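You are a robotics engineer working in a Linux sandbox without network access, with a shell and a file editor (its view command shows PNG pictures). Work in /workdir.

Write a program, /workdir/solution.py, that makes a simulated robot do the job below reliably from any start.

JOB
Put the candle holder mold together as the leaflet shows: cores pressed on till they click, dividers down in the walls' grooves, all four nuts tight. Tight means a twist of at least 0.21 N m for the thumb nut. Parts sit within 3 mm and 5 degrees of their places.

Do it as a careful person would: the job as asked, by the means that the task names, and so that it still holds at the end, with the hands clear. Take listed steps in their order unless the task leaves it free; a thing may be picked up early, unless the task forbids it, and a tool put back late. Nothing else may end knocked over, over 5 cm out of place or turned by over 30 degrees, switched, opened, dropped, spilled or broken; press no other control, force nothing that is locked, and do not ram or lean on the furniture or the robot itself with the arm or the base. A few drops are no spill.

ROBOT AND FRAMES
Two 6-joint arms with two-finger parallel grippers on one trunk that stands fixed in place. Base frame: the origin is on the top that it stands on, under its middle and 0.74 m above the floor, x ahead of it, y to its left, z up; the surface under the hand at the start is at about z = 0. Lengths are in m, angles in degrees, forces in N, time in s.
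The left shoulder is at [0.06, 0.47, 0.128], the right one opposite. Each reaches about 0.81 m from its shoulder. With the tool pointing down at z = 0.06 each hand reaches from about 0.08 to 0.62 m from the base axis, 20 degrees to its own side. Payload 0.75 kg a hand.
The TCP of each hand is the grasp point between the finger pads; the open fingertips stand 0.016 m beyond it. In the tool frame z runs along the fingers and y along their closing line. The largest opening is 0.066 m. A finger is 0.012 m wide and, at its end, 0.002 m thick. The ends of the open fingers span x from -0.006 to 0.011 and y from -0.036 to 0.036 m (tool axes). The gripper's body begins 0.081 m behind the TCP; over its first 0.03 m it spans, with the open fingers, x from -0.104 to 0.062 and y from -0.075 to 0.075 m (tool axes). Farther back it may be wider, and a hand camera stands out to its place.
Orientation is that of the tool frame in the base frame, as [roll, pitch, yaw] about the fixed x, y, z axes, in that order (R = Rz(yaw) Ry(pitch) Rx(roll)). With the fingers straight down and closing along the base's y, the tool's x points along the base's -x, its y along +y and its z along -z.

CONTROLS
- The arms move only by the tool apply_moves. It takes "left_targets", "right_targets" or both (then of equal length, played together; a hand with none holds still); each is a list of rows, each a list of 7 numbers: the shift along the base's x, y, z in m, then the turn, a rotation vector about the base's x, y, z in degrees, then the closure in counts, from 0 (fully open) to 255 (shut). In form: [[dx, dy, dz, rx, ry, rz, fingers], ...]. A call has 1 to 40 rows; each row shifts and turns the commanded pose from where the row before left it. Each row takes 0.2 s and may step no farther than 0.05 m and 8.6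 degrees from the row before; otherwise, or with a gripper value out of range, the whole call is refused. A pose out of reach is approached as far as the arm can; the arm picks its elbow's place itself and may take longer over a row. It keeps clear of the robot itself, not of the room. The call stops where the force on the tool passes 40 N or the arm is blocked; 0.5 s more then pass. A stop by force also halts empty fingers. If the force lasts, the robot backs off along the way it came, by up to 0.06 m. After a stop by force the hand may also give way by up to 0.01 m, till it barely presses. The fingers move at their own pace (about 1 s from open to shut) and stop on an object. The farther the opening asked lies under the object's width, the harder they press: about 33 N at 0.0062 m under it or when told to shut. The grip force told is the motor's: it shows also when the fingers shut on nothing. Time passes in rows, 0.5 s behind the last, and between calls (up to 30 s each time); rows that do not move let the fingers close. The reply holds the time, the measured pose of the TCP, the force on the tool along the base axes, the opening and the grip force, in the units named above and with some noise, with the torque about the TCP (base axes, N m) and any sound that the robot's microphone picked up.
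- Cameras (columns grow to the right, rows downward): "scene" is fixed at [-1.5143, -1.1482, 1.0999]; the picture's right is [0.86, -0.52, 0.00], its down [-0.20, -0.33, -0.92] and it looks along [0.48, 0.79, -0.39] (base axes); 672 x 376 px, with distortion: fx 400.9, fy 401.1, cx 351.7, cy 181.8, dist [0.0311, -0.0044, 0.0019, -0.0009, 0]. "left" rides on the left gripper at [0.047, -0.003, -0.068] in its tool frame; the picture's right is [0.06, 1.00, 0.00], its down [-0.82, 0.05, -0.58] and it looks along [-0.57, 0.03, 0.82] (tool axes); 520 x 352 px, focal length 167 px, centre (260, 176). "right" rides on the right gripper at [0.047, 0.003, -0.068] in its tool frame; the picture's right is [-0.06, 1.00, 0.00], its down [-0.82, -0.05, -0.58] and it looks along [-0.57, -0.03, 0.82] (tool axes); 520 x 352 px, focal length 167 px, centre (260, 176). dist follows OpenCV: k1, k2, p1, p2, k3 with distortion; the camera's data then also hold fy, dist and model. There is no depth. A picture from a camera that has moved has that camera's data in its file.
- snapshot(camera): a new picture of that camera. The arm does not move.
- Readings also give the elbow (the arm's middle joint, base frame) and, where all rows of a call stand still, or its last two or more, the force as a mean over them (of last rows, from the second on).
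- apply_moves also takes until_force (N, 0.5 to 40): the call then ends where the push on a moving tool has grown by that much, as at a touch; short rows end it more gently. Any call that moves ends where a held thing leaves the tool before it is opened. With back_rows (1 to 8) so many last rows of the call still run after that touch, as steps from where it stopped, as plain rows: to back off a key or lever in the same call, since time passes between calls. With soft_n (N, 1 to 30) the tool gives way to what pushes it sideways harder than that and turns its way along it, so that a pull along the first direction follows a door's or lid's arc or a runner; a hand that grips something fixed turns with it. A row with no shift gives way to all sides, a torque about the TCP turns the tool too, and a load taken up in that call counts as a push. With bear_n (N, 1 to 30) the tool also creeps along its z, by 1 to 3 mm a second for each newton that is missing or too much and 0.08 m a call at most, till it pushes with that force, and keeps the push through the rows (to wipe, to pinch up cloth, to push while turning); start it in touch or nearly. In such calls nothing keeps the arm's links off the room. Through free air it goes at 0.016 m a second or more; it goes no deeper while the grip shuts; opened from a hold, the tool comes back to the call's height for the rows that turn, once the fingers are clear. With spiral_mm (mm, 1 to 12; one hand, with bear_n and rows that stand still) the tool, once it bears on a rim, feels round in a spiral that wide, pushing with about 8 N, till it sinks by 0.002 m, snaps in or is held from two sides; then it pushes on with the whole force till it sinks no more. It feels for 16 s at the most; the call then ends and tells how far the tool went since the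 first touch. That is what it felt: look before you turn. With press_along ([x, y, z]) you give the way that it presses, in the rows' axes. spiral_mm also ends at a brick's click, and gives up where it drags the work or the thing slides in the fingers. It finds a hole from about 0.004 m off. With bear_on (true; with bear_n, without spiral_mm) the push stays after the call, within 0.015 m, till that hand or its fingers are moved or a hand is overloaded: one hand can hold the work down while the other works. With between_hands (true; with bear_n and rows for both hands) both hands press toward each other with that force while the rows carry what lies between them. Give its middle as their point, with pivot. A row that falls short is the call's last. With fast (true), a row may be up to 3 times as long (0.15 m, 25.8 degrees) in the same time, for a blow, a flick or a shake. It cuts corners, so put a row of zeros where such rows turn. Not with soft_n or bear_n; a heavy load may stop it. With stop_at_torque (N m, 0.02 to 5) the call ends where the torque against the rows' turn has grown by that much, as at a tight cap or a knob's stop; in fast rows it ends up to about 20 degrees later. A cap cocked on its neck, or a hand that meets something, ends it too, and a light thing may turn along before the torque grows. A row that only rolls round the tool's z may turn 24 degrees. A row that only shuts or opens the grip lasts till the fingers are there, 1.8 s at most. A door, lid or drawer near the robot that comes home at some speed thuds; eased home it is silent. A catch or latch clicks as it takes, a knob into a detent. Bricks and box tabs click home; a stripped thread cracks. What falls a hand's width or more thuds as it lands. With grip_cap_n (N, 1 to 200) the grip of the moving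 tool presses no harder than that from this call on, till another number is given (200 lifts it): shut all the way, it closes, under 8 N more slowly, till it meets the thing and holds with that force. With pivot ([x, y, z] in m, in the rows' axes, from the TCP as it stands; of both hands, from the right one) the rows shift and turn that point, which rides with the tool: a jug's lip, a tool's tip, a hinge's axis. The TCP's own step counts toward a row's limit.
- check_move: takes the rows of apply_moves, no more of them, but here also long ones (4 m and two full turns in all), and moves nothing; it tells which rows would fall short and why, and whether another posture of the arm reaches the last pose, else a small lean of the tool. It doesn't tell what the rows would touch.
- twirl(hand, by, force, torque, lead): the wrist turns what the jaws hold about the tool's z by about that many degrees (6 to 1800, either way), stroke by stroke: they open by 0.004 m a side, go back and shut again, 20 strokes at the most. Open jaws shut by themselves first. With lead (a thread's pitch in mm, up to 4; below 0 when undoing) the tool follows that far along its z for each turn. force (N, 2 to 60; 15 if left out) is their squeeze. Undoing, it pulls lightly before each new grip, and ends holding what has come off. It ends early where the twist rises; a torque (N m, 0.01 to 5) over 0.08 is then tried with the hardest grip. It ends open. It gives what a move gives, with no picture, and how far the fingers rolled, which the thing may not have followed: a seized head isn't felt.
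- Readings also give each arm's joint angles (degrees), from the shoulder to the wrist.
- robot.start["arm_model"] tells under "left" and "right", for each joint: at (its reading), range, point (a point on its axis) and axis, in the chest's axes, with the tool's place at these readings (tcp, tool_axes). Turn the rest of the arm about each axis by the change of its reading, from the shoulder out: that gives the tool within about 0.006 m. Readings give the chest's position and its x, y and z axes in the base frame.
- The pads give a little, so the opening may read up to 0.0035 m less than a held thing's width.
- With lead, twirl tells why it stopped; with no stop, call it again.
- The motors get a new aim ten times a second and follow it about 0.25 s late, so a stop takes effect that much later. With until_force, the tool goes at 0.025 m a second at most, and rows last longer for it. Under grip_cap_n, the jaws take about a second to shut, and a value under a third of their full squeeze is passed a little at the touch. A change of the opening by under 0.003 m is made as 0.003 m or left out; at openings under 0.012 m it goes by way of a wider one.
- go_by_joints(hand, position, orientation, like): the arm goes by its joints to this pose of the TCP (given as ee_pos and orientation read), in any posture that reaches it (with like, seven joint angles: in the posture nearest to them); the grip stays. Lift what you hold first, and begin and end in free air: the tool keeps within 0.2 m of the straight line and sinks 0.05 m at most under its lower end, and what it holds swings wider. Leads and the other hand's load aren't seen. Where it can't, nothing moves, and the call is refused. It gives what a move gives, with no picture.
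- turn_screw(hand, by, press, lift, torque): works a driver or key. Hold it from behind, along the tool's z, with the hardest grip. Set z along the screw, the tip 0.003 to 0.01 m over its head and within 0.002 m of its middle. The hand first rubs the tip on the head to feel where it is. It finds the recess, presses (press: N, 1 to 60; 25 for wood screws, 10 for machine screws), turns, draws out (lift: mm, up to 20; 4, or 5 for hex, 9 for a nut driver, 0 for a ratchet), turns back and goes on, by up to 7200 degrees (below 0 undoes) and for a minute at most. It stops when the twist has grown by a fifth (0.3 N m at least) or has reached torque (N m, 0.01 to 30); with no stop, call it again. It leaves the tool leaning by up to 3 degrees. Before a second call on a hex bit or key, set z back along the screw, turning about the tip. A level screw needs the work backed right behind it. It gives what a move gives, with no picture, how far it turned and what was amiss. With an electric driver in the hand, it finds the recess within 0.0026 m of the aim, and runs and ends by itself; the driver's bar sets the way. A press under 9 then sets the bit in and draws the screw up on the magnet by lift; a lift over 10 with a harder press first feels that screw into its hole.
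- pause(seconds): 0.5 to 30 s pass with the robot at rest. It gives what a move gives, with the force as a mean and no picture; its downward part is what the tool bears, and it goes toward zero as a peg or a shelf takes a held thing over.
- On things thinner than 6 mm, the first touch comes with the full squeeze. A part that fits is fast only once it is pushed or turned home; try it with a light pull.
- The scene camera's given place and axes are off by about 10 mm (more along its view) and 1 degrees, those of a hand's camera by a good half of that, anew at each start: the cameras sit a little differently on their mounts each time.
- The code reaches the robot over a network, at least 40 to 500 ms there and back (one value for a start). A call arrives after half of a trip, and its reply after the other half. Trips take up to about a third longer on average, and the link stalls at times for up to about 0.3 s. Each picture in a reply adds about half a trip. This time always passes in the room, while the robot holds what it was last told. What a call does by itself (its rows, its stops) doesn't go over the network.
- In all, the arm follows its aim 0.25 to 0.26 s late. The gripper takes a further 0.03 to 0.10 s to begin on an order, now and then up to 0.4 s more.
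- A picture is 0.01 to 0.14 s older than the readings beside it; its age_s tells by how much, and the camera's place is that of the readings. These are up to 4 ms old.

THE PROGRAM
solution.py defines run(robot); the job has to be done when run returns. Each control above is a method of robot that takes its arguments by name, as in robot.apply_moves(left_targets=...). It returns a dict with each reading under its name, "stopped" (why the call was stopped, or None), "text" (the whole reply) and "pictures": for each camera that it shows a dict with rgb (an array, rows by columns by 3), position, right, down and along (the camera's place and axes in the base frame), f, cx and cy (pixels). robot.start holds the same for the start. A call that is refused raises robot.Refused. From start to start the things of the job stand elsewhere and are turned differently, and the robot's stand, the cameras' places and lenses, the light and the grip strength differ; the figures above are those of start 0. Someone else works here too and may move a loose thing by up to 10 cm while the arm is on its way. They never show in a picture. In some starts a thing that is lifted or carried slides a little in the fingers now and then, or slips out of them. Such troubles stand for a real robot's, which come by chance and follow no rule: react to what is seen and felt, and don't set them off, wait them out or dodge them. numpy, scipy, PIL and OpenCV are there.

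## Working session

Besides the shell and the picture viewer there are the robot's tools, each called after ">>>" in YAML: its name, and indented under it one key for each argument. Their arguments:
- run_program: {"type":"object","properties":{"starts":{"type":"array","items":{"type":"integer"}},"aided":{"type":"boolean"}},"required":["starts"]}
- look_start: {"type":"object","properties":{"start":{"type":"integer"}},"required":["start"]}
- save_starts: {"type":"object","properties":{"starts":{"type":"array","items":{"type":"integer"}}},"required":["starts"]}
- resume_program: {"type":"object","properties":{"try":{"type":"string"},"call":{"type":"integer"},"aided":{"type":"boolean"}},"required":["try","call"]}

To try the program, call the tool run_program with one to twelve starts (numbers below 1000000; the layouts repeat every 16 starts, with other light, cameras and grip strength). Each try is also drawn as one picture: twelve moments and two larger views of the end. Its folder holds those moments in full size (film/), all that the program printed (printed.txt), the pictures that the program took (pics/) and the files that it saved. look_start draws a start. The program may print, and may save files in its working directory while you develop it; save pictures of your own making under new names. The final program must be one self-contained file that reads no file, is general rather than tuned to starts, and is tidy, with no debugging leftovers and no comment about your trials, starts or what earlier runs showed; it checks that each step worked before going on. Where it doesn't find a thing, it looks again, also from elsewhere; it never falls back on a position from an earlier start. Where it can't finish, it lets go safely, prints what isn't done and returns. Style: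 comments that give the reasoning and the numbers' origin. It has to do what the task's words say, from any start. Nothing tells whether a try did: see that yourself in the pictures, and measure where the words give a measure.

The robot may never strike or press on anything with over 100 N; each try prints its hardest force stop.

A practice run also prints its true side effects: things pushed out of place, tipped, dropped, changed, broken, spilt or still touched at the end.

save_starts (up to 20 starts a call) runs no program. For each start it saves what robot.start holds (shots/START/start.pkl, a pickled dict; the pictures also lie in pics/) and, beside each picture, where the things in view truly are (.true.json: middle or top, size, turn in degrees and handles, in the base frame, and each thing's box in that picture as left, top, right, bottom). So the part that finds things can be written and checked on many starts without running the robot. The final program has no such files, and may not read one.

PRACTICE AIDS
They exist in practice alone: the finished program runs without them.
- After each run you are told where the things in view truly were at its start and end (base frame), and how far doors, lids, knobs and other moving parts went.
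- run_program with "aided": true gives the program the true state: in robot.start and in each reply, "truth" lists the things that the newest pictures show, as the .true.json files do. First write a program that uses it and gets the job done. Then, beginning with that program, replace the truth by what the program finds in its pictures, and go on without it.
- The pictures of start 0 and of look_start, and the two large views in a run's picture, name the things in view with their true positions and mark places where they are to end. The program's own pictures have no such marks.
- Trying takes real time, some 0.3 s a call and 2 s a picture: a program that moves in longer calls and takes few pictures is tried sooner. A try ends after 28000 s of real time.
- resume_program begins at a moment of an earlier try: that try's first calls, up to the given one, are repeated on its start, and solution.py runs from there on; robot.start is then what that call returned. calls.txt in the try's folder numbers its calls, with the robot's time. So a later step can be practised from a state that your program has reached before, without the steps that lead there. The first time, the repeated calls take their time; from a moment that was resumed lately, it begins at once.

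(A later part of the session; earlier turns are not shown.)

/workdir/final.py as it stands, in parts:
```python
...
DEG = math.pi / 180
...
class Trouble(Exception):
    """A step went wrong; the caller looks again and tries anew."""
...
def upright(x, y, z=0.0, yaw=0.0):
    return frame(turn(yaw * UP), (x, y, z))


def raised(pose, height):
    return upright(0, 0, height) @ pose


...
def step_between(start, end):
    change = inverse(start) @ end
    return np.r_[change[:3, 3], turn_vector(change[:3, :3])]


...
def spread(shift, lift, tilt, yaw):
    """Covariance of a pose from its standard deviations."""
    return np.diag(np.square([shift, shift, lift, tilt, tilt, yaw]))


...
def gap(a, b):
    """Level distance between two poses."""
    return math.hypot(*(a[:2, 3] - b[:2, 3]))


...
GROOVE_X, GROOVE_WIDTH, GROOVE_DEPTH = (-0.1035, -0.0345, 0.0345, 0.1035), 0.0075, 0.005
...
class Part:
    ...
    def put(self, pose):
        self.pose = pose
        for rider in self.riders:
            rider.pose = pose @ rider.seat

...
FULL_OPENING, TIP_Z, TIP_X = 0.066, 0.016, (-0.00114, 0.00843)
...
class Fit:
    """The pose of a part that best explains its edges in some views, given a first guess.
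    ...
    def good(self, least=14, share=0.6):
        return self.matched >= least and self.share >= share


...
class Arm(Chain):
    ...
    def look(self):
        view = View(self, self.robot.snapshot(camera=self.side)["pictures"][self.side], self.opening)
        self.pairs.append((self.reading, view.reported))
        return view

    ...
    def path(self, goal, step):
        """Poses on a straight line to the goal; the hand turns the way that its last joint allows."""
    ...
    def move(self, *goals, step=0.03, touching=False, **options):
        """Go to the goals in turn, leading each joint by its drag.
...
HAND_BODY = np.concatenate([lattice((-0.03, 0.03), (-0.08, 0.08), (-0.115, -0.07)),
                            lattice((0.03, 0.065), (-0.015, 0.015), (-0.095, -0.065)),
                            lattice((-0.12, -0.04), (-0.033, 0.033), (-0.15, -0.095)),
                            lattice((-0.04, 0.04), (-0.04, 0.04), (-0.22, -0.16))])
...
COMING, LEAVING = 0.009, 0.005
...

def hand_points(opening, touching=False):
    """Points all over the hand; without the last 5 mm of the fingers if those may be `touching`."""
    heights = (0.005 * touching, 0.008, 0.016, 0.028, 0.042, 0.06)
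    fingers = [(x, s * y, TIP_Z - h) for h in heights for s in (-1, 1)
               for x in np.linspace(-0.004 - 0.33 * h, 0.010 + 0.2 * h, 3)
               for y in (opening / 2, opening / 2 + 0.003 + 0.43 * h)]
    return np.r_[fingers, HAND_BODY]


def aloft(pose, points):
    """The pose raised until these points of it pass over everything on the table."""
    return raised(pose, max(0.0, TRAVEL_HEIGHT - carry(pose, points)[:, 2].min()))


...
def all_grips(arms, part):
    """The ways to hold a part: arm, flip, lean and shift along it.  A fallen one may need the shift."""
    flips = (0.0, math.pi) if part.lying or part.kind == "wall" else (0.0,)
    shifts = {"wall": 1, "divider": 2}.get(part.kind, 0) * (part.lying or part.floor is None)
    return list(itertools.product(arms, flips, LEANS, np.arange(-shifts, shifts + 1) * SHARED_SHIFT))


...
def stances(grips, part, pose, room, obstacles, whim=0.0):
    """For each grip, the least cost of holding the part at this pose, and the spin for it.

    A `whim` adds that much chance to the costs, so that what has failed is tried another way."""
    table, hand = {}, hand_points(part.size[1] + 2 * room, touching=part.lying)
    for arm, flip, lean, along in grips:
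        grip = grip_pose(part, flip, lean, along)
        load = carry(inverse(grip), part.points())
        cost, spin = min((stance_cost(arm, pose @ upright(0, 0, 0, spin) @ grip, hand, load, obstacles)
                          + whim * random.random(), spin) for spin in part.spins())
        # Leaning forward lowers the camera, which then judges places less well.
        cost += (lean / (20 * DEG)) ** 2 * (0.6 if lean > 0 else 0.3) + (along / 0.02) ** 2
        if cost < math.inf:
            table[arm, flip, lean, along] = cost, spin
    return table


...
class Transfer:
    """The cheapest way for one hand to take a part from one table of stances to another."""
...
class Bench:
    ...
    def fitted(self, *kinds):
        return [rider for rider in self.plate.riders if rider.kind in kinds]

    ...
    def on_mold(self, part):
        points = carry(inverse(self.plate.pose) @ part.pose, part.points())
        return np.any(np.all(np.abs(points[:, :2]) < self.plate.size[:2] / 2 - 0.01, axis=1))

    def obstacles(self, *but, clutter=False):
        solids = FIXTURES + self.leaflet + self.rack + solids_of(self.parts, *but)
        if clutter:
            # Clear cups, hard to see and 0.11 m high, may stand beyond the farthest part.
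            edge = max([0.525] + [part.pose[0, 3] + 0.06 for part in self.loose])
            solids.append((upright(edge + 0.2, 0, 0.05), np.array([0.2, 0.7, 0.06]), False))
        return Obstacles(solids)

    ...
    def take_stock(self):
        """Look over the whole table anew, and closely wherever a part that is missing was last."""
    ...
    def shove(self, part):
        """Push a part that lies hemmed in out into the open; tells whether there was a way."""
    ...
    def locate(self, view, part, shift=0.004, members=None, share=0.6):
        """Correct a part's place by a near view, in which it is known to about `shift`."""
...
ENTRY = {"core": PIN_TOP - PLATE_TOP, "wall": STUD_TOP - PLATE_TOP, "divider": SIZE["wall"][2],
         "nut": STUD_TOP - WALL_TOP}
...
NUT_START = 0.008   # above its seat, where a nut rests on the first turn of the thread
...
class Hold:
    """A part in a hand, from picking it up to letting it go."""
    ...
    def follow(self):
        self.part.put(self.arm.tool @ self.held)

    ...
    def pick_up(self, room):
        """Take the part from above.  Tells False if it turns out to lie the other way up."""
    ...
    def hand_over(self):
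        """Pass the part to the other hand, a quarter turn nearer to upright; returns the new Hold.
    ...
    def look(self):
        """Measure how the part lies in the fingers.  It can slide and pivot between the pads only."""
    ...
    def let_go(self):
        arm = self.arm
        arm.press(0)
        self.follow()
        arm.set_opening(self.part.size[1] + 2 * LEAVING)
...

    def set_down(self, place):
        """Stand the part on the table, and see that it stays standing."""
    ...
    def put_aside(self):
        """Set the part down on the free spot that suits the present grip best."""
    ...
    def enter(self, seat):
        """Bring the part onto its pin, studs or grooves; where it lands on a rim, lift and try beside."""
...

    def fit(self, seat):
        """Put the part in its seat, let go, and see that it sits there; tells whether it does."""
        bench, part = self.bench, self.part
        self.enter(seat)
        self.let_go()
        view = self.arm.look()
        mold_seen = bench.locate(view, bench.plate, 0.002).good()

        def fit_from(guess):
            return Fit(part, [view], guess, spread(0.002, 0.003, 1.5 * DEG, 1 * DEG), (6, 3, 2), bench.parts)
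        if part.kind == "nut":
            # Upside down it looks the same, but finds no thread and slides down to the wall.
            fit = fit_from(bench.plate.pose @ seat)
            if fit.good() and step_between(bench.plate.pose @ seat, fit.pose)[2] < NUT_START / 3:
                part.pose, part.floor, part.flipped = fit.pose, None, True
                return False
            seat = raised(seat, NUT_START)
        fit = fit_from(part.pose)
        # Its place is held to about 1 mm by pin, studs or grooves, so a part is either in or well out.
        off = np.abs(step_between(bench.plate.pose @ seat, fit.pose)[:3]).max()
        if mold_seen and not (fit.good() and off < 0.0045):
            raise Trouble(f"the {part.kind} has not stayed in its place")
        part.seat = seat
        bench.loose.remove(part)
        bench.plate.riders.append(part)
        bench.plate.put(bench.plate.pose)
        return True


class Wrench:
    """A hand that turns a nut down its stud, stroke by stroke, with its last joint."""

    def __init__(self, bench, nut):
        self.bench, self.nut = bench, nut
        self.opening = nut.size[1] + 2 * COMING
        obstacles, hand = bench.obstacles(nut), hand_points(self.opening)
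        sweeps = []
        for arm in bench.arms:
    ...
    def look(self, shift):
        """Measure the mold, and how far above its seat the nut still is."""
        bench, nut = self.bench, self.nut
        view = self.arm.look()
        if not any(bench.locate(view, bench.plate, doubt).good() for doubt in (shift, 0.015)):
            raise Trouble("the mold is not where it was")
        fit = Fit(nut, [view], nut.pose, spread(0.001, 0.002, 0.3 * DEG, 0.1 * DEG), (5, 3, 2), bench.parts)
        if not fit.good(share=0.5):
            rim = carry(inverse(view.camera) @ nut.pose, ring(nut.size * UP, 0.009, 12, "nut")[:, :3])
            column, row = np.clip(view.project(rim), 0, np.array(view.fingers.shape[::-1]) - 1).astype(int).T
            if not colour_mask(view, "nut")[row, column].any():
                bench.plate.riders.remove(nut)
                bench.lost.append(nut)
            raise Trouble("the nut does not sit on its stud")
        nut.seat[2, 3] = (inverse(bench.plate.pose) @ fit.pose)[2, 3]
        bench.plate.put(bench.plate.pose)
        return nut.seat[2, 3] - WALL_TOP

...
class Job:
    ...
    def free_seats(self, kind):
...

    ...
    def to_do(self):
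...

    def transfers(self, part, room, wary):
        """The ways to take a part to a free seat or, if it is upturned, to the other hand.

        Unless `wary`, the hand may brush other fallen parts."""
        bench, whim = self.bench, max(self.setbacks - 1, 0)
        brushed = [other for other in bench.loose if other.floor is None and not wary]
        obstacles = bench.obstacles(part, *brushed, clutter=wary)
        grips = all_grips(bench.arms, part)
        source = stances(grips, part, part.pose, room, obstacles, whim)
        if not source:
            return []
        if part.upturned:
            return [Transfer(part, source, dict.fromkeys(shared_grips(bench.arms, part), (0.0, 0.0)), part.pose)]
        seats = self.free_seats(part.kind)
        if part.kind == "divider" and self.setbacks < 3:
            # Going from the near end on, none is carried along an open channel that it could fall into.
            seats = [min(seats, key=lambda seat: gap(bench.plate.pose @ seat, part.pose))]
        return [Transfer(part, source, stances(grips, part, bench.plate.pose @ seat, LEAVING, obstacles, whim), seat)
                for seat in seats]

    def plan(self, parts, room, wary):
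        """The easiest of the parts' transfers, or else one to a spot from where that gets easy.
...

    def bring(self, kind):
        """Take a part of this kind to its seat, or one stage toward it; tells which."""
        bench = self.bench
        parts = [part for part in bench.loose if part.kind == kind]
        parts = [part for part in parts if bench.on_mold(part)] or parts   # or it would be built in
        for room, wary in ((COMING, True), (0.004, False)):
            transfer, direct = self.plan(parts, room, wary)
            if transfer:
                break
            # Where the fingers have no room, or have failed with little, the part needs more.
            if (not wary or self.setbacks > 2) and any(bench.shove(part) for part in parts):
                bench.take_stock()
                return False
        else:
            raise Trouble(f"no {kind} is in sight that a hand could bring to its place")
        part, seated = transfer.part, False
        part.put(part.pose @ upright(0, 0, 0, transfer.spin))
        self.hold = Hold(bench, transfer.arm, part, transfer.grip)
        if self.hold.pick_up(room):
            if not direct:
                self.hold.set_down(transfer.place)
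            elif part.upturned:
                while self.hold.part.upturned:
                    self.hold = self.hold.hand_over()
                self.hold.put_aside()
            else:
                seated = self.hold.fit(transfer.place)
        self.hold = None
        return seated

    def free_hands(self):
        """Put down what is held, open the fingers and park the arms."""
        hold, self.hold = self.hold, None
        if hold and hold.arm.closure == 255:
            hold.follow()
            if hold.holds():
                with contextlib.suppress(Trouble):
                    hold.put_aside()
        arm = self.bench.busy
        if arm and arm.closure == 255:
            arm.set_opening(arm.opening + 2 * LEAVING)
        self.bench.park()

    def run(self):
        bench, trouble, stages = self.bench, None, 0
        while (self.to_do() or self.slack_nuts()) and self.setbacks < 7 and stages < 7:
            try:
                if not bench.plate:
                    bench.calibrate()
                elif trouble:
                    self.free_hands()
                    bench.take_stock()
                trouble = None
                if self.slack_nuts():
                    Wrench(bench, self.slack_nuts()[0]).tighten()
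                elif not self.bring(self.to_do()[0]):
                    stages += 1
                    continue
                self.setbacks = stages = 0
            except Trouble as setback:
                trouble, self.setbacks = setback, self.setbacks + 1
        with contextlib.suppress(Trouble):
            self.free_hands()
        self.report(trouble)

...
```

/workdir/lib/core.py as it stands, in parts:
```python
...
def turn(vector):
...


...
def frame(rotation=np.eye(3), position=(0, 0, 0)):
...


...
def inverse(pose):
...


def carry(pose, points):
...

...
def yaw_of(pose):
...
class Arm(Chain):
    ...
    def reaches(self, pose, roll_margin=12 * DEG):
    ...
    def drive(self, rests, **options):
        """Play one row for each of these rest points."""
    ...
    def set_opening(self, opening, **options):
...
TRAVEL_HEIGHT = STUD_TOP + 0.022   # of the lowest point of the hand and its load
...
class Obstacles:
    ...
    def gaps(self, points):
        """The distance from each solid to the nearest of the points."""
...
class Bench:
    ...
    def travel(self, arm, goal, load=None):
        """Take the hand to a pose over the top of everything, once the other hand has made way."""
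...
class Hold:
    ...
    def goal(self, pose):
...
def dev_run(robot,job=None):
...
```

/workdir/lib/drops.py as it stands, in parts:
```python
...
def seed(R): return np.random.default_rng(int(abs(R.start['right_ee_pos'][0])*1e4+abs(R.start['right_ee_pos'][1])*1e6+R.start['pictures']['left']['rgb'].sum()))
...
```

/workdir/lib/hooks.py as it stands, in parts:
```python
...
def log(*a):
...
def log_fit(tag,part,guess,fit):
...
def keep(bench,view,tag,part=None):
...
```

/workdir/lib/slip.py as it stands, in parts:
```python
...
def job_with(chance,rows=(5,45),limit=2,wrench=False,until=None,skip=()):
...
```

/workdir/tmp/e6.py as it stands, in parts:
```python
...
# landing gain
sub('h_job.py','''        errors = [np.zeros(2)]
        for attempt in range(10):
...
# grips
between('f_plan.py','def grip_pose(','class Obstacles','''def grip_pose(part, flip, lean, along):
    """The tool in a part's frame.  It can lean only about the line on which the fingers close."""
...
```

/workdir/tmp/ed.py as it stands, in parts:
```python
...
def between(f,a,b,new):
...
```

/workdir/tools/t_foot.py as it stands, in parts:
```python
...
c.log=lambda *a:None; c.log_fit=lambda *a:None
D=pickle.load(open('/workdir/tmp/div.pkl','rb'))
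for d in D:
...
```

```bash
cd /workdir; cat src/c_vision.py; cat tools/sum.sh tools/rec.sh; cat tmp/ed.py
```

```text
# -------------------------------------------------------------------------- vision

TABLE_COLOUR = np.array([170.0, 150.0, 116.0])   # pictures are balanced to this paper colour
CLIPPED = 248                                     # a channel above this is overexposed
EDGE_NOISE = 0.4                                  # px
EDGE_SWELL = 0.25                                 # px
EDGE_BIAS = 0.18                                  # px; blur spreads light toward the dark side


class View:
    """One hand camera picture with the pose that the robot reported for it."""

    def __init__(self, arm, picture, opening):
        self.arm, self.opening, self.raw = arm, opening, picture["rgb"]
        self.burnt = self.raw.min(axis=2) > CLIPPED
        self.focal = picture["f"]
        self.centre = np.array([picture["cx"], picture["cy"]]) - 0.5   # pixels count from their middle
        axes = np.array([picture["right"], picture["down"], picture["along"]]).T
        self.reported = frame(turn(turn_vector(axes)), picture["position"])
        self.update()

    def update(self):
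        """Work out the true poses and the fingers' mask from the arm's present calibration."""
        arm = self.arm
        self.joints = arm.joints_for(arm.reading_behind(self.reported))
        self.tool, self.motions = arm.forward(self.joints + arm.offsets)
        self.camera = self.tool @ arm.mount
        mask = np.zeros(self.raw.shape[:2], np.uint8)
        for s in (-1, 1):
            corners = self.project(carry(inverse(arm.mount), finger_outline(self.opening, s)))
            cv2.fillPoly(mask, [np.round(corners).astype(np.int32)], 1)
        self.fingers = cv2.dilate(mask, np.ones((2 * arm.mask_margin + 1,) * 2, np.uint8))

    def colours(self, pixels):
        """Balanced colours at an array of fractional pixel positions."""
        pixels = np.float32(pixels).reshape(len(pixels), -1, 2)
        values = cv2.remap(np.float32(self.raw), pixels, None, cv2.INTER_LINEAR,
                           borderMode=cv2.BORDER_REPLICATE)
        return values * self.arm.balance

    def project(self, points):
        return points[:, :2] / np.maximum(points[:, 2:], 1e-3) * self.focal + self.centre

    def shows(self, pixels, behind_fingers=False):
        height, width = self.fingers.shape
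        column, row = np.moveaxis(np.round(np.clip(pixels, -1, 1e4)).astype(int), -1, 0)
        inside = (column >= 1) & (column < width - 1) & (row >= 1) & (row < height - 1)
        if behind_fingers:
            return inside
        return inside & (self.fingers[row * inside, column * inside] == 0)

    def burnt_at(self, pixels):
        column, row = np.clip(np.round(pixels), 0, np.array(self.burnt.shape[::-1]) - 1).astype(int).T
        return self.burnt[row, column]

    def hidden(self, points, solids):
        """Which points (camera axes) lie behind one of the solids, grown by 1 mm."""
        hidden = np.zeros(len(points), bool)
        for pose, half, _ in solids:
            local = inverse(pose) @ self.camera
            rays = points @ local[:3, :3].T + 1e-12
            ends = (np.array([-1, 1])[:, None, None] * (half + 0.001) - local[:3, 3]) / rays
            enter, leave = ends.min(axis=0).max(axis=1), ends.max(axis=0).min(axis=1)
            hidden |= (enter < leave) & (enter < 0.985) & (leave > 0)
        return hidden


class Sighting:
    """Where a model's edges truly run in a view, sought across each edge within `reach` px."""

    def __init__(self, view, edges, local, reach, solids=(), on_fingers=False):
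        self.view = view
        points = carry(local, edges[:, :3])
        pixels = view.project(points)
        tangent, outward = (view.project(points + 1e-4 * edges[:, i:i + 3] @ local[:3, :3].T) - pixels
                            for i in (3, 6))
        normals = tangent[:, ::-1] * [1, -1] / (np.linalg.norm(tangent, axis=1)[:, None] + 1e-12)
        normals *= np.sign(np.sum(normals * outward, axis=1))[:, None]
        seen = (points[:, 2] > 0.02) & view.shows(pixels, on_fingers) & ~view.hidden(points, solids)
        edges, pixels, normals = edges[seen], pixels[seen], normals[seen]
        found, offsets = self.search(edges[:, 9:], pixels, normals, reach, on_fingers)
        # Between two burnt-out faces an edge cannot show, so it is not missed there.
        sides = [view.burnt_at(pixels + 2 * s * normals) for s in (-1, 1)]
        self.expected = int(np.sum(found | ~(sides[0] & sides[1])))
        self.points, self.normals = edges[found, :3], normals[found]
        self.pixels = (pixels + offsets[:, None] * normals)[found]

    def search(self, contrast, pixels, normals, reach, on_fingers):
        if not len(pixels):
            return np.zeros(0, bool), np.zeros(0)
        steps = np.arange(-reach - 1.5, reach + 1.6, 0.5)
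        path = pixels[:, None] + steps[:, None] * normals[:, None]
        colours = self.view.colours(path)
        profile = np.sum(colours * contrast[:, None, :3], axis=2)
        clear = self.view.shows(path, on_fingers)
        fall = (profile[:, :-4] - profile[:, 4:]) / 2 * (clear[:, :-4] & clear[:, 4:])
        fall = np.where(contrast[:, 3:] > 0, np.abs(fall), fall)
        steps, rows = steps[2:-2], np.arange(len(pixels))
        # The strongest peak wins, with a mild preference for one near the expected place.
        peaks = (fall[:, 1:-1] >= fall[:, :-2]) & (fall[:, 1:-1] > fall[:, 2:])
        peaks &= (contrast[:, 3:] < 2) | (colours[:, 1:-5, 2] > colours[:, 1:-5, 0] + 10)
        best = 1 + np.argmax(peaks * fall[:, 1:-1] / (1 + (steps[1:-1] / reach) ** 2), axis=1)
        before, top, after = (fall[rows, best + i] for i in (-1, 0, 1))
        found = peaks[rows, best - 1] & (top > 1) & (before > 0) & (after > 0)
        offsets = steps[best] + 0.25 * (before - after) / np.minimum(before - 2 * top + after, -1e-6)
        inner, outer = (colours[rows, best + i].mean(axis=1) + 1 for i in (0, 4))
        return found, offsets - EDGE_BIAS * np.tanh(2 * np.log(inner / outer))

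    def misses(self, local):
        """Distances (px) from the model's edges to those found, and their slopes for a step of it."""
        points, normals = carry(local, self.points), self.normals
        depth = np.maximum(points[:, 2:], 1e-3)
        misses = np.sum((self.view.project(points) - self.pixels) * normals, axis=1)
        slope = np.c_[normals, -np.sum(normals * points[:, :2], axis=1)[:, None] / depth]
        slope = slope * self.view.focal / depth @ local[:3, :3]
        return misses, np.c_[slope, np.cross(self.points, slope)]


def edge_weights(misses, scale):
    return 1 / (scale * (1 + (misses / (2 * scale)) ** 2)) ** 2


def sight(view, part, pose, reach, around=(), member=None):
    """The edges of a part at this pose, or of one of its riders, in the part's own frame."""
    local = inverse(view.camera) @ pose
    seat = member.seat if member in part.riders else np.eye(4)
    edges = moved(seat, (member or part).edges(inverse(local @ seat)[:3, 3]))
    return Sighting(view, edges, local, reach, solids_of(around, member or part))


class Fit:
    """The pose of a part that best explains its edges in some views, given a first guess.

    The parts `around` may hide it; `members` are those of it and its riders that count."""

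    def __init__(self, part, views, guess, covariance, reaches, around=(), members=None):
        prior, pose = np.linalg.inv(covariance), guess
        for reach in reaches:
            sightings = [sight(view, part, pose, reach, around, member)
                         for view in views for member in members or [part]]
            swells = np.zeros(len(sightings))
            for round_ in range(1, 6):
                scale = max(EDGE_NOISE, reach / round_ ** 2)
                information, pull, self.matched = prior.copy(), prior @ step_between(guess, pose), 0
                for i, sighting in enumerate(sightings):
                    misses, slopes = sighting.misses(inverse(sighting.view.camera) @ pose)
                    weights = edge_weights(misses - swells[i], scale)
                    # Blur swells or shrinks a whole outline a little, which must not pass for nearness.
                    blend = weights / (weights.sum() + EDGE_SWELL ** -2)
                    swells[i] = blend @ misses
                    information += (slopes.T * weights) @ (slopes - blend @ slopes)
                    pull += (slopes.T * weights) @ (misses - swells[i])
                    self.matched += int(np.sum(np.abs(misses - swells[i]) < 0.9))
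                pose = nudge(pose, -np.linalg.solve(information, pull))
        self.pose, self.covariance = pose, np.linalg.inv(information)
        self.expected = sum(sighting.expected for sighting in sightings)
        self.share = self.matched / max(self.expected, 1)

    def good(self, least=14, share=0.6):
        return self.matched >= least and self.share >= share


def camera_doubt(view, pose, shift, angle):
    """What doubt about the camera's pose means for the pose of a thing that it sees."""
    lever = adjoint(inverse(pose) @ view.camera)
    return lever @ spread(shift, shift, angle, angle) @ lever.T


def colour_mask(view, kind):
    """Pixels with a kind's colour; the limits lie between the parts' and the paint spots'."""
    colours = cv2.blur(view.raw, (2, 2)) * view.arm.balance + 1
    clipped = view.raw > CLIPPED   # such a channel is taken to be as bright as the brightest
    red, green, blue = np.moveaxis(np.where(clipped, colours.max(axis=2, keepdims=True), colours), -1, 0)
    grey = (blue > 0.86 * red) & (blue < 1.35 * red) & (np.abs(red + blue - 2 * green) < 0.2 * green)
    glare = 2.0 if view.arm.dazzled else 1.25   # by how much the lit tops may overexpose
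    if kind in ROUND:
        red = np.where(clipped[..., 0], glare * red, red)
    if kind == "core":
        return (red > 1.55 * green) & (blue > 1.05 * green) & (red > 60)
    if kind == "nut":
        return (red > 1.3 * green) & (blue < 0.63 * green) & (red > 80)
    if kind == "divider":
        return (red < 0.8 * green) & (np.where(clipped[..., 2], glare, 1) * blue > 1.25 * green) & (blue > 60)
    if kind == "wall":
        return view.burnt | grey & (green > 185)
    if kind == "plate":
        return (blue > 0.86 * red) & (red < 1.3 * green) & (blue < 1.4 * green) & (green < 105)
    return grey


def colour_evidence(views, kind, known=()):
    """For each view an image: 1 where a kind's colour shows on none of the known parts, -1 where
    another colour does, and 0 where the fingers, those parts or glare may hide it."""
    images = {}
    for view in views:
        image = images[view] = np.float32(np.where(colour_mask(view, kind), 1, -1))
        for part in known:
            points = carry(inverse(view.camera) @ part.pose, part.points())
            if part.kind != "plate" and points[:, 2].max() > 0.02:
                hull = cv2.convexHull(np.int32(view.project(points[points[:, 2] > 0.02])))
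                cover = cv2.fillConvexPoly(np.zeros_like(view.fingers), hull, 1)
                cover = cv2.dilate(cover, np.ones((5, 5), np.uint8)) > 0
                image[cover] = np.maximum(image[cover], 0) * (part.kind != kind)
        image[(view.fingers > 0) | view.burnt & view.arm.dazzled] = 0
    return images


# The map of the table: all that either arm can reach, in 2 mm cells (rows along x).
CELL, MAP_CORNER, MAP_SHAPE = 0.002, np.array([-0.06, -0.66]), (400, 660)
CELLS = np.moveaxis(np.indices(MAP_SHAPE), 0, -1).reshape(-1, 2) * CELL + MAP_CORNER


def from_above(images, height, doubt=1.0):
    """The images' evidence (-1..1, 0 where unseen) for each cell of the map at this height.

    Only what truly lies at that height falls on the same cell in every view, so a view
    that speaks against a cell counts `doubt` times as much as one that speaks for it."""
    points = np.c_[CELLS, np.full(len(CELLS), height)]
    votes, weights = np.zeros(len(CELLS)), np.zeros(len(CELLS))
    for view, image in images.items():
        local = carry(inverse(view.camera), points)
        pixels, distance = view.project(local), np.linalg.norm(local, axis=1)
        steep = (view.camera[2, 3] - height) / distance
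        seen = (local[:, 2] > 0.02) & (steep > 0.35) & view.shows(pixels)
        column, row = np.round(pixels[seen]).astype(int).T
        vote = steep[seen] / distance[seen] * image[row, column]
        votes[seen] += np.minimum(vote, doubt * vote)
        weights[seen] += np.abs(vote)
    return np.float32(np.clip(votes / (weights + 1e-9), -1, 1).reshape(MAP_SHAPE))


def stencil(size, yaw, round_):
    """Weights that score 1 where evidence fills a part's top and is absent just around it."""
    band = 0.008
    radius = int(math.hypot(size[0] / 2 + band, size[1] / 2 + band) / CELL) + 1
    x, y = np.mgrid[-radius:radius + 1, -radius:radius + 1] * CELL
    along, across = x * math.cos(yaw) + y * math.sin(yaw), y * math.cos(yaw) - x * math.sin(yaw)
    outside = (np.hypot(x, y) - size[0] / 2 if round_ else
               np.maximum(np.abs(along) - size[0] / 2, np.abs(across) - size[1] / 2))
    inner, around = outside <= 0, (outside > 0.001) & (outside <= band)
    return np.float32(inner / inner.sum() - around / around.sum()) / 2


def best_matches(evidence, size, round_, count, least=0.3):
    """The places where a top face of this size fits the evidence best: (score, pose on the table)."""
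    yaws = [0.0] if round_ else np.arange(0, 180, 3) * DEG
    score, best_yaw = np.full(MAP_SHAPE, -1, np.float32), np.zeros(MAP_SHAPE)
    for yaw in yaws:
        layer = cv2.filter2D(evidence, -1, stencil(size, yaw, round_), borderType=cv2.BORDER_CONSTANT)
        best_yaw[layer > score] = yaw
        score = np.maximum(score, layer)
    matches = []
    while len(matches) < count and score.max() > least:
        cell = np.unravel_index(np.argmax(score), MAP_SHAPE)
        matches.append((score[cell], upright(*np.array(cell) * CELL + MAP_CORNER, 0, best_yaw[cell])))
        blot = (cell[::-1], (max(size[1], 0.03) * 1.6 / CELL, size[0] * 1.6 / CELL), -best_yaw[cell] / DEG)
        cv2.ellipse(score, tuple(np.float64(item).tolist() for item in blot), -1, -1)
    return matches


def darkness(part, views, places):
    """How much darker a part's top is at these places than 0.01 m to either side along it (0..1)."""
    shares, weights = [0.0], [1e-9]
    for view in views:
        for x, y in places:
            spots = [(x + dx, y, part.size[2]) for dx in (0, -0.01, 0.01)]
            local = carry(inverse(view.camera) @ part.pose, spots)
            pixels = view.project(local)
            if view.shows(pixels).all() and local[0, 2] > 0.02:
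                light = view.colours(pixels).mean(axis=(1, 2)) + 1
                shares.append(1 - light[0] / light[1:].mean())
                weights.append(np.linalg.norm(local[0]) ** -2)
    return np.average(shares, weights=weights)


def face_grooves(wall, views):
    """Turn a standing wall's frame so that +y is the side whose top edge has the dark notches."""
    inset = SIZE["wall"][1] / 2 - GROOVE_DEPTH / 2
    front, back = (darkness(wall, views, [(x, s * inset) for x in GROOVE_X]) for s in (1, -1))
    if front < back:
        wall.pose = wall.pose @ upright(0, 0, 0, math.pi)


def face_top(part, views, before):
    """Turn a lying part's frame so that +y is where its top went when it toppled from `before`."""
    way = part.middle() - before.middle()
    if before.lying:
        way = before.pose[:3, 1]
    elif part.kind == "wall":
        grooves_up = darkness(part, views, [(x, 0) for x in GROOVE_X]) > 0.08
        way = before.pose[:3, 1] * (-1 if grooves_up else 1)
    if part.pose[:2, 1] @ way[:2] < 0:
        part.pose = part.pose @ upright(0, 0, 0, math.pi)


def detect(kind, views, around=(), floor=0.0):
    """All parts of a kind that stand upright on `floor` in these views, the surest first."""
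    evidence = from_above(colour_evidence(views, kind), floor + SIZE[kind][2], 3)
    found = []
    for _, place in best_matches(evidence, SIZE[kind], kind in ROUND, COUNT[kind] + 3):
        part = Part(kind, raised(place, floor))
        covariance = spread(0.01, 0.002, 0.2 * DEG, 3 * DEG)
        fit = Fit(part, views, part.pose, covariance, (5, 3, 2), around)
        if fit.good(share=0.55) and all(gap(fit.pose, other.pose) > 0.015 for _, other in found):
            part.pose = fit.pose
            if kind == "wall":
                face_grooves(part, views)
            found.append((fit.share, part))
    return [part for _, part in sorted(found, key=lambda item: -item[0])]


def detect_fallen(before, views, around):
    """Find a lost part however it fell: on other things, tilted or on its side.  None if unseen."""
    kind, guesses = before.kind, []
    images = colour_evidence(views, kind, around)
    for top in np.arange(0.008, 0.085, 0.012):
        evidence = from_above(images, top, 2)
        for lying in (False, True):
            part = Part(kind, np.eye(4), lying)
            if top > part.size[2] - 0.007:
                # It is likelier to lie near where it was lost than to be a far patch of its colour.
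                guesses += [(score - gap(pose, before.pose), part, raised(pose, top))
                            for score, pose in best_matches(evidence, part.size, part.round, 4, 0.2)]
    best, most = None, 0
    for _, guess, top in sorted(guesses, key=lambda guess: -guess[0])[:8]:
        for roll in np.array([0, -30, 30] if guess.lying else [0]) * DEG:
            pose = top @ frame(turn([roll, 0, 0])) @ upright(0, 0, -guess.size[2])
            part = Part(kind, pose, guess.lying)
            fit = Fit(part, views, pose, spread(0.01, 0.01, 10 * DEG, 5 * DEG), (8, 5, 3, 2), around)
            log('   fallen?', kind, part.lying, round(_, 2), top[:3, 3] * 1e3, round(roll / DEG), '->', fit.pose[:3, 3] * 1e3, round(tilt_of(fit.pose) / DEG), fit.matched, round(fit.share, 2)) if VERBOSE else 0  # DEV
            part.pose, part.floor = fit.pose, None
            if (fit.good(40, 0.65) and fit.matched * fit.share ** 2 > most
                    and all(np.linalg.norm(part.middle() - other.middle()) > 0.012
                            for other in around if other.kind == kind)):
                best, most = part, fit.matched * fit.share ** 2
    if best and best.lying:
        face_top(best, views, before)
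    elif best and kind == "wall":
        face_grooves(best, views)
    return best


VERBOSE = False  # DEV
# --------------------------------------------------------------------- calibration

# Expected sizes of the joints' offsets, and of a camera's shift and turn on its mount.
OFFSET_SPREAD = np.array([1.0, 0.4, 0.4, 2.5, 2.5, 2.5]) * DEG
MOUNT_SPREAD = np.r_[[0.006] * 3, [0.7 * DEG] * 3]


def adjust(arms, sightings, parts, reach):
    """Least squares over both arms' joint offsets and camera mounts and the parts' places.

    `sightings` pairs each Sighting with its part, or with None for the hand's own fingers."""
    level = [0, 1, 5]   # a standing part can only shift in x and y and turn about z
    first = {thing: 12 * i for i, thing in enumerate(arms)}
    first.update({part: 12 * len(arms) + 3 * i for i, part in enumerate(parts)})
    spreads = np.r_[np.tile(np.r_[OFFSET_SPREAD, MOUNT_SPREAD], len(arms)),
                    np.tile([0.02, 0.02, 0.2], len(parts))]
    for round_ in range(1, 6):
        state = np.concatenate([np.r_[arm.offsets, step_between(arm.nominal_mount, arm.mount)]
                                for arm in arms] + [np.zeros(3 * len(parts))])
        information, pull = np.diag(spreads ** -2.0), state / spreads ** 2
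        for sighting, part in sightings:
            view, arm = sighting.view, sighting.view.arm
            tool, motions = arm.forward(view.joints + arm.offsets)
            local = inverse(tool @ arm.mount) @ part.pose if part else inverse(arm.mount)
            misses, slopes = sighting.misses(local)
            columns = np.zeros((len(misses), len(spreads)))
            columns[:, first[arm] + 6:first[arm] + 12] = -slopes @ adjoint(inverse(local))
            if part:
                columns[:, first[arm]:first[arm] + 6] = -slopes @ adjoint(inverse(part.pose)) @ motions
                columns[:, first[part]:first[part] + 3] = slopes[:, level]
            weighted = columns.T * edge_weights(misses, max(EDGE_NOISE, reach / round_ ** 2))
            information += weighted @ columns
            pull += weighted @ misses
        change = -np.linalg.solve(information, pull)
        for arm in arms:
            arm.offsets = arm.offsets + change[first[arm]:first[arm] + 6]
            arm.mount = nudge(arm.mount, change[first[arm] + 6:first[arm] + 12])
        for part in parts:
            part.pose = part.pose @ upright(*np.insert(change[first[part]:first[part] + 3], 2, 0))


def finger_sightings(views, reach):
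    return [(Sighting(view, finger_edges(view.opening), inverse(view.arm.mount), reach, on_fingers=True),
             None) for view in views]


def refine_calibration(arms, views, parts, reaches):
    for reach in reaches:
        sightings = finger_sightings(views, reach) + [
            (sight(view, part, part.pose, reach, parts), part) for view in views for part in parts]
        adjust(arms, sightings, parts, reach)
        for view in views:
            view.update()
#!/bin/sh
# short summary of a run's log
for r in "$@"; do printf "== $r: "; grep -E "plan |TROUBLE|landed|UNSEEN|Trace|Error|turned|heard" $r/log.txt | grep -v "heard: snap" | sed -E 's/ +/ /g' | awk '/landed/{n++; next} /turned/{m++; if($5=="True") {printf "x%d s%d ",n,m; n=0; m=0}; next} {if(n) printf "x%d ",n; if(m) printf "s%d ",m; n=0; m=0} /plan /{printf "%s%s%s:", substr($3,1,1),toupper(substr($4,1,1)),($5=="direct"?"":"("$5")"); next} {printf "\n   %s ",substr($0,1,120)} END{print " x" n, "s" m}'; done
#!/bin/sh
# what happened after each slip
for r in "$@"; do echo "== $r"; grep -E "SLIP|TROUBLE|TRUE|fallen |handover|shove |FLIPPED|relay|Trace|Error" $r/log.txt | grep -vE "TROUBLE slipped|TRUE wall.*tilt 180" | sed -E 's/ +/ /g; s/array//g; s/^\[([0-9]+)\]/\1/; s/plan [a-z]+ (left|right) handover.*/HO/; s/TROUBLE/T:/' | cut -c1-95 | awk '/SLIP/{printf "\n"} {k=substr($0,index($0," ")); if(k!=p || k==" HO") printf "%s | ",$0; p=k} END{print ""}' | cut -c1-${W:-700}; done
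def sub(f,a,b,n=1):
    f='/workdir/src/'+f if '/' not in f else f
    s=open(f).read(); assert s.count(a)>=1,(f,a); assert n==0 or s.count(a)==n,(f,a,s.count(a)); open(f,'w').write(s.replace(a,b))
def between(f,a,b,new):
    f='/workdir/src/'+f
    s=open(f).read(); i=s.index(a); j=s.index(b,i) if b else len(s); open(f,'w').write(s[:i]+new+s[j:])
```

```bash
cd /workdir; rm -rf tmp/src_ctx8; cp -r src tmp/src_ctx8; cat > tmp/e1.py <<'EOF'
import sys; sys.path.insert(0,'/workdir/tmp'); from ed import *
# 1: the click proves a core
between('h_job.py','    def fit(self, seat):','class Wrench:','''    def fit(self, seat):
        """Put the part in its seat, let go, and make sure that it sits there; tells whether it does."""
        bench, part = self.bench, self.part
        self.enter(seat)
        self.let_go()
        view = self.arm.look()
        mold_seen = bench.locate(view, bench.plate, 0.002).good()
        keep(bench, view, 'done', part)  # DEV

        def fit_from(guess):
            return Fit(part, [view], guess, spread(0.002, 0.003, 1.5 * DEG, 1 * DEG), (6, 3, 2), bench.parts)
        if part.kind == "nut":
            # Upside down it looks the same, but finds no thread and slides down to the wall.
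            fit = fit_from(bench.plate.pose @ seat)
            if fit.good() and step_between(bench.plate.pose @ seat, fit.pose)[2] < NUT_START / 3:
                part.pose, part.floor, part.flipped = fit.pose, None, True
                log('FLIPPED nut')  # DEV
                return False
            seat = raised(seat, NUT_START)
        if mold_seen and part.kind != "core":   # a core has proved itself by its click
            fit = fit_from(part.pose)
            log_fit('check', part, bench.plate.pose @ seat, fit)  # DEV
            # Studs or grooves hold it to about 1 mm, so it is either in or well out.
            off = np.abs(step_between(bench.plate.pose @ seat, fit.pose)[:3]).max()
            if not (fit.good(share=0.5) and off < 0.0045):
                raise Trouble(f"the {part.kind} has not stayed in its place")
        part.seat = seat
        bench.loose.remove(part)
        bench.plate.riders.append(part)
        bench.plate.put(bench.plate.pose)
        return True


''')
sub('h_job.py','''        if not any(bench.locate(view, bench.plate, doubt).good() for doubt in (shift, 0.015)):
            raise Trouble("the mold is not where it was")''','''        tries = ((shift, 0.6), (0.015, 0.6), (shift, 0.5))   # near, farther, then with a poorer match
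        if not any(bench.locate(view, bench.plate, doubt, share=share).good(share=share)
                   for doubt, share in tries):
            raise Trouble("the mold is not where it was")''')
# 2: closing sweep
between('f_plan.py','def hand_points(','def aloft(','''def hand_points(*openings, touching=False):
    """Points all over the hand; without the last 5 mm of the fingers if those may be `touching`."""
    heights = (0.005 * touching, 0.008, 0.016, 0.028, 0.042, 0.06)
    fingers = [(x, s * y, TIP_Z - h) for opening in openings for h in heights for s in (-1, 1)
               for x in np.linspace(-0.004 - 0.33 * h, 0.010 + 0.2 * h, 3)
               for y in (opening / 2, opening / 2 + 0.003 + 0.43 * h)]
    return np.r_[fingers, HAND_BODY]


''')
sub('f_plan.py','''    table, hand = {}, hand_points(part.size[1] + 2 * room, touching=part.lying)
''','''    # The fingers count both open and half shut, so that nothing else gets between them.
    table, hand = {}, hand_points(part.size[1] + 2 * room, part.size[1] + room, touching=part.lying)
''')
# 3: strays first, and opening a cell
sub('h_job.py','''        """The ways to take a part to a free seat or, if it is upturned, to the other hand.
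''','''        """The ways to take a part to a free seat; or to the other hand, or just out of the way.
''')
sub('h_job.py','''        seats = self.free_seats(part.kind)
        if part.kind == "divider" and''','''        if part.kind != self.to_do()[0]:
            return [Transfer(part, source, source, part.pose)]
        seats = self.free_seats(part.kind)
        if part.kind == "divider" and''')
between('h_job.py','    def bring(self, kind):','    def free_hands(self):','''    def take_up(self, transfer, room):
        transfer.part.put(transfer.part.pose @ upright(0, 0, 0, transfer.spin))
        self.hold = Hold(self.bench, transfer.arm, transfer.part, transfer.grip)
        return self.hold.pick_up(room)

    def open_cell(self, stray):
        """Take a divider out again that hems in a part in the mold; tells whether there was one."""
        bench = self.bench
        for divider in sorted(bench.fitted("divider"), key=lambda divider: gap(divider.pose, stray.pose)):
            source = stances(all_grips(bench.arms, divider), divider, divider.pose, COMING,
                             bench.obstacles(divider))
            if source and bench.on_mold(stray) and gap(divider.pose, stray.pose) < GROOVE_X[1] - GROOVE_X[0]:
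                log('plan divider - open_cell', divider.seat[0, 3])  # DEV
                divider.floor = None
                self.take_up(Transfer(divider, source, source, divider.pose), COMING)
                bench.plate.riders.remove(divider)
                bench.loose.append(divider)
                self.hold.arm.move(raised(self.hold.arm.tool, ENTRY["divider"]), step=0.004, touching=True)
                self.hold.follow()
                self.hold.put_aside()
                self.hold = None
                return True
        return False

    def bring(self, kind):
        """Take a part of this kind to its seat, or do one stage of that; tells which."""
        bench = self.bench
        # What has fallen into the mold goes first, or it would be built in.
        parts = ([part for part in bench.loose if bench.on_mold(part)]
                 or [part for part in bench.loose if part.kind == kind])
        for room, wary in ((COMING, True), (0.004, False)):
            transfer, direct = self.plan(parts, room, wary)
            if transfer:
                break
            # Where the fingers have no room, or have failed with little, the part needs more.
            if (not wary or self.setbacks > 2) and any(bench.shove(part) or self.open_cell(part)
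                                                       for part in parts):
                bench.take_stock()
                return False
        else:
            raise Trouble(f"no {kind} is in sight that a hand could bring to its place")
        seated = False
        if self.take_up(transfer, room):
            if not direct:
                self.hold.set_down(transfer.place)
            elif transfer.part.upturned or transfer.part.kind != kind:
                while self.hold.part.upturned:
                    log('plan', kind, self.hold.arm.side, 'handover', room)  # DEV
                    self.hold = self.hold.hand_over()
                self.hold.put_aside()
            else:
                seated = self.hold.fit(transfer.place)
        self.hold = None
        return seated

''')
sub('h_job.py','self.setbacks < 7 and stages < 7','self.setbacks < 7 and stages < 9')
EOF
python3 tmp/e1.py; sh tools/build.sh; grep -n "hand_points(" final.py; cat lib/drops.py | head -40; cat lib/hooks.py; W=1500 sh tools/rec.sh runs/030_start89 runs/030_start90
```

```text
1100:def hand_points(*openings, touching=False):
1171:    table, hand = {}, hand_points(part.size[1] + 2 * room, part.size[1] + room, touching=part.lying)
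1214:    hand, points = hand_points(SHOVE_OPENING) - 0.003 * UP, carry(part.pose, part.points())
1295:        self.busy, points = arm, hand_points(FULL_OPENING)
1375:        views, hand, obstacles = [], hand_points(FULL_OPENING), self.obstacles()
1582:        arm.move(aloft(arm.tool, hand_points(arm.opening)), step=0.012)
1604:        hand, load = hand_points(part.size[1] + 2 * COMING), carry(self.held, part.points())
1726:        obstacles, hand = bench.obstacles(nut), hand_points(self.opening)
"""deliberate drops, to practise the recovery on"""
import core, pickle, copy
from core import *
def seed(R): return np.random.default_rng(int(abs(R.start['right_ee_pos'][0])*1e4+abs(R.start['right_ee_pos'][1])*1e6+R.start['pictures']['left']['rgb'].sum()))
def grab(J,kind):
    t=J.plan(kind,COMING,True)[0]; t.part.put(t.part.pose@upright(0,0,0,t.spin)); h=Hold(J.bench,t.arm,t.part,t.grip); h.pick_up(COMING); return h
def release(h):
    b,a=h.bench,h.arm
    h.follow(); a.set_opening(h.part.size[1]+.02); a.move(raised(a.tool,.05))
def drop(J,kind,where,rng):
    b=J.bench; h=grab(J,kind); a,p=h.arm,h.part; start=p.pose.copy()
    if where=='home':
        a.move(raised(a.tool,.05),step=.01); h.follow()
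        pose=raised(start,rng.uniform(.018,.045))@frame(turn([rng.choice([-1,1])*rng.uniform(3,10)*DEG*(3 if kind=='wall' else 1),rng.normal()*5*DEG*(kind!='wall'),rng.normal()*3*DEG]),(0,rng.normal()*.004,0))
        a.move(h.goal(pose),step=.01); return release(h)
    if where=='table':
        spots=[s for s in free_spots(p,b.obstacles(p)) if b.obstacles(p).gaps(carry(s,p.points()))[1:].min()>.04]
    else: spots=[b.plate.pose@upright(rng.uniform(-.09,.09),rng.uniform(-.04,.04),.03,rng.uniform(0,6.3)) for _ in range(60)]
    rng.shuffle(spots)
    for s in spots:
        tilt=[0,rng.choice([-1,1])*rng.uniform(55,65)*DEG,0] if kind in ROUND and where=='table' else [rng.choice([-1,1])*rng.uniform(10,20)*DEG*(2 if kind=='wall' else 1),0,0]
        pose=raised(s,rng.uniform(.05,.07))@frame(turn(tilt))
        if a.reaches(h.goal(raised(pose,.06))) and b.obstacles(p).gaps(carry(h.goal(pose),HAND_BODY)).min()>.012:
            b.travel(a,h.goal(pose),p); return release(h)
    log('NO SPOT',kind,where); release(h)
def frozen(view):
    v=copy.copy(view); v.arm=copy.copy(view.arm); v.arm.robot=None; v.arm.reply=None; v.arm.pairs=[]; return v


# ---- dev hooks
np.set_printoptions(precision=1,suppress=True,linewidth=200)
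DEVR=[None]; SHOTS=[]
def log(*a):
    if DEVR[0]: DEVR[0].say(*a)
    else: print(*a)
def log_fit(tag,part,guess,fit):
    d=step_between(guess,fit.pose); sd=np.sqrt(np.diag(fit.covariance))
    log('   ',tag,part.kind,d[:3]*1e3,d[3:]/DEG,f'{fit.matched}/{fit.expected}','sd',sd[:3]*1e3,'' if fit.good() else 'BAD')
def state(a,tag,goal=None):
    log('  ',tag,a.side,'tcp',a.tool[:3,3]*1e3,'' if goal is None else f'err {a.error(goal)*1e3}','F',a.force,'op',round(a.opening*1e3,1),'t',a.reply['time_s'])
def keep(bench,view,tag,part=None):
    import dev,pickle
    R=DEVR[0]
    if R is None: return
    cv2.imwrite(f'v{R.n:04d}_{tag}.jpg',dev.draw(view,bench.parts,2,reach=2),[1,85])
    v=copy.copy(view); v.arm=copy.copy(view.arm); v.arm.robot=None; v.arm.reply=None; v.arm.pairs=[]
    with open('shots.pkl','ab') as f: pickle.dump((R.n,tag,v,bench.parts,part,R.truth),f)
    if part is not None and R.truth:
        T=[t for t in R.truth if dev.KIND.get(t['name'])==part.kind]; P=[t for t in R.truth if dev.KIND.get(t['name'])=='plate']
        if T and P:
            mid=carry(part.pose,(0,0,part.size[2]/2)); t=min(T,key=lambda t:np.linalg.norm(t['centre']-mid))
            pm=carry(bench.plate.pose,(0,0,.0375))
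            log('       est-truth (rel plate)',((mid-pm)-(np.array(t['centre'])-P[0]['centre']))*1e3,'tilt',t['tilt'],'plate',P[0]['centre'],P[0]['yaw'])
def dev_run(robot,job=None):
    import dev,traceback
    DEVR[0]=R=dev.Logged(robot)
    try: (job or run)(R)
    except Exception: R.say(traceback.format_exc()); print('CRASH')
def log_truth(bench):
    import dev
    R=DEVR[0]
    if not R or not R.truth: return
    for t in R.truth:
        k=dev.KIND.get(t['name'])
        if k and k!='plate' and not any(p.kind==k and np.linalg.norm(carry(p.pose,(0,0,p.size[2]/2))-t['centre'])<.016 for p in bench.parts): log('UNSEEN',k,t['centre'],'tilt',t['tilt'],'yaw',t['yaw'])
== runs/030_start89

57 SLIP core 18 of 24 [337. -92. 97.] | 98 fallen core (False, ([337.48, -91.29, 30.13]), 12, -1) | 98 TRUE core [0.335, -0.089, 0.03] tilt 13 yaw -177.0 | 
189 SLIP wall 14 of 32 [312. 206. 95.] | 220 TRUE core [0.327, -0.071, 0.026] tilt 0 yaw 138.0 | 223 T: the wall is not where it was | 250 TRUE core [0.327, -0.071, 0.026] tilt 0 yaw 138.0 | 
283 SLIP divider 23 of 27 [ 334. -106. 100.] | 324 fallen divider (True, ([ 384.59, -181.64, 3.71]), 3, 138) | 324 TRUE divider [0.382, -0.18, 0.003] tilt 90 yaw -42.0 | 324 TRUE divider [0.327, -0.205, 0.026] tilt 10 yaw -90.0 | 324 TRUE core [0.327, -0.071, 0.026] tilt 0 yaw 138.0 | 331 HO | 
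404 SLIP divider 18 of 27 [326. -89. 99.] | 445 fallen divider (True, ([329.98, -66.44, 39.19]), 1, -84) | 445 TRUE divider [0.327, -0.065, 0.038] tilt 90 yaw -84.0 | 445 TRUE core [0.327, -0.071, 0.026] tilt 0 yaw 138.0 | 445 plan shove divider ('right', ([323.99, -11.26, 53.69]), ([326.32, -32.7 , 53.69])) | 477 TRUE divider [0.326, -0.068, 0.038] tilt 90 yaw -84.0 | 477 TRUE core [0.327, -0.071, 0.026] tilt 0 yaw 138.0 | 477 plan shove divider None | 477 T: no divider is in sight that a hand could bring to its place | 513 fallen divider (True, ([328.47, -69.67, 39.49]), 1, 96) | 513 TRUE divider [0.326, -0.068, 0.038] tilt 90 yaw -84.0 | 513 TRUE core [0.327, -0.071, 0.026] tilt 0 yaw 138.0 | 513 plan shove divider None | 513 T: no divider is in sight that a hand could bring to its place | 550 fallen divider (True, ([328.42, -69.28, 39.39]), 3, 96) | 550 TRUE divider [0.326, -0.068, 0.038] tilt 90 yaw -84.0 | 550 TRUE core [0.327, -0.071, 0.026] tilt 0 yaw 138.0 | 550 plan shove divider ('right', ([322.46, -14.09, 53.89]), ([324.78, -35.53, 53.89])) | 582 TRUE divider [0.324, -0.068, 0.038] tilt 90 yaw -84.0 | 582 TRUE core [0.327, -0.071, 0.026] tilt 0 yaw 138.0 | 582 plan shove divider None | 582 T: no divider is in sight that a hand could bring to its place | 618 fallen divider (True, ([327.36, -69.83, 39.48]), 1, 96) | 618 TRUE divider [0.324, -0.068, 0.038] tilt 90 yaw -84.0 | 618 TRUE core [0.327, -0.071, 0.026] tilt 0 yaw 138.0 | 618 plan shove divider ('left', ([33
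== runs/030_start90

155 SLIP wall 13 of 31 [319. 283. 95.] | 196 fallen wall (False, ([315.63, 275.67, 59.8 ]), 0, 157) | 196 TRUE wall [0.317, 0.273, 0.06] tilt 0 yaw 156.0 | 
277 SLIP divider 9 of 28 [ 233. -182. 99.] | 318 fallen divider (False, ([ 234.72, -183.27, 37.87]), 3, 100) | 318 TRUE wall [0.346, 0.068, 0.037] tilt 0 yaw 95.0 | 318 TRUE divider [0.232, -0.184, 0.038] tilt 0 yaw -81.0 | 339 plan divider right relay 6.2 from [ 295.04 -202.93] to [155. -0.] lean 0 room 0.009 | 
346 SLIP divider 6 of 33 [ 295. -203. 88.] | 377 TRUE wall [0.347, 0.068, 0.037] tilt 0 yaw 95.0 | 377 TRUE divider [0.307, 0.031, 0.037] tilt 0 yaw 5.0 | 377 plan divider right relay 6.2 from [ 259.17 -203.58] to [155. -0.] lean 0 room 0.009 | 413 plan divider right relay 4.8 from [ 294.97 -203.57] to [155. -0.] lean 0 room 0.009 | 
493 SLIP nut 20 of 27 [283. 164. 96.] | 534 fallen nut (True, ([284.97, 158.07, 49.31]), 5, -174) | 534 TRUE wall [0.347, 0.068, 0.037] tilt 0 yaw 95.0 | 534 TRUE divider [0.307, 0.03, 0.037] tilt 0 yaw 5.0 | 534 TRUE nut [0.286, 0.156, 0.049] tilt 85 yaw -172.0 | 541 T: the fingers did not close on the nut | 579 fallen nut (True, ([285.12, 157.5 , 49.83]), 5, -174) | 579 TRUE wall [0.347, 0.067, 0.037] tilt 0 yaw 95.0 | 579 TRUE divider [0.307, 0.029, 0.037] tilt 0 yaw 5.0 | 579 TRUE nut [0.286, 0.156, 0.049] tilt 88 yaw -174.0 | 585 T: the fingers did not close on the nut | 623 fallen nut (True, ([285.14, 157.97, 48.44]), 1, -174) | 623 TRUE wall [0.347, 0.067, 0.037] tilt 0 yaw 95.0 | 623 TRUE divider [0.307, 0.029, 0.037] tilt 0 yaw 5.0 | 623 TRUE nut [0.286, 0.156, 0.049] tilt 87 yaw -173.0 | 629 T: the fingers did not close on the nut | 667 fallen nut (True, ([284.58, 157.44, 49.68]), 3, -174) | 667 TRUE wall [0.347, 0.067, 0.037] tilt 0 yaw 95.0 | 667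 TRUE divider [0.307, 0.029, 0.037] tilt 0 yaw 5.0 | 667 TRUE nut [0.285, 0.156, 0.049] tilt 88 yaw -173.0 | 673 T: the fingers did not close on the nut | 711 fallen nut (True, ([278.09, 157.08, 46.64]), 2, -174) | 711 TRUE wall [0.347, 0.067, 0.037] tilt 0 yaw 95.0 | 711 TRUE divider [0.307, 0.029, 0.037] tilt 0 yaw 5.0 | 711 TRUE nut [0.279, 0.155, 0.047] tilt 89 yaw -173.0 | 718 T: the fingers did not close on the nut | 756 fallen nut (True, ([277.94, 157.32, 46.37]), 11, -173) | 756 TRUE wall [0.347, 0.067, 0.037] tilt
```

```bash
cd /workdir; cat >> lib/slip.py <<'EOF'

def into_mold(R):
    """let go of a divider and of nuts over the mold"""
    rng=seed(R); enter=Hold.enter; done={}
    when={'divider':[int(rng.integers(1,4))],'nut':[0,1,2]}
    def dropping(h,seat):
        b,a,p=h.bench,h.arm,h.part; k=len(b.fitted(p.kind))
        if k in when.get(p.kind,[]):
            when[p.kind].remove(k)
            for _ in range(200):
                pose=b.plate.pose@upright(rng.uniform(-.1,.1),rng.uniform(-.03,.03),TRAVEL_HEIGHT,rng.uniform(0,6.3))@frame(turn([rng.normal()*8*DEG,0,0]))
                if a.reaches(h.goal(raised(pose,.01))) and b.obstacles(p).gaps(carry(h.goal(pose),HAND_BODY)).min()>.02: break
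            b.travel(a,h.goal(pose),p); h.follow(); log('SLIP',p.kind,k,(inverse(b.plate.pose)@p.pose)[:3,3]*1e3,'plate',round(yaw_of(b.plate.pose)/DEG))
            a.set_opening(p.size[1]+.008); a.drive([a.rest]*3); a.set_opening(0); raise Trouble('slipped')
        return enter(h,seat)
    Hold.enter=dropping
    job_with({})(R)
EOF
cat > solution.py <<'EOF'
import sys, os; sys.path.insert(0,'/workdir/lib')
import core, slip, drops
def run(robot): core.dev_run(robot,slip.into_mold)
EOF
python3 -c "
import sys; sys.path.insert(0,'lib'); import core, slip"
```

```text
(no output)
```

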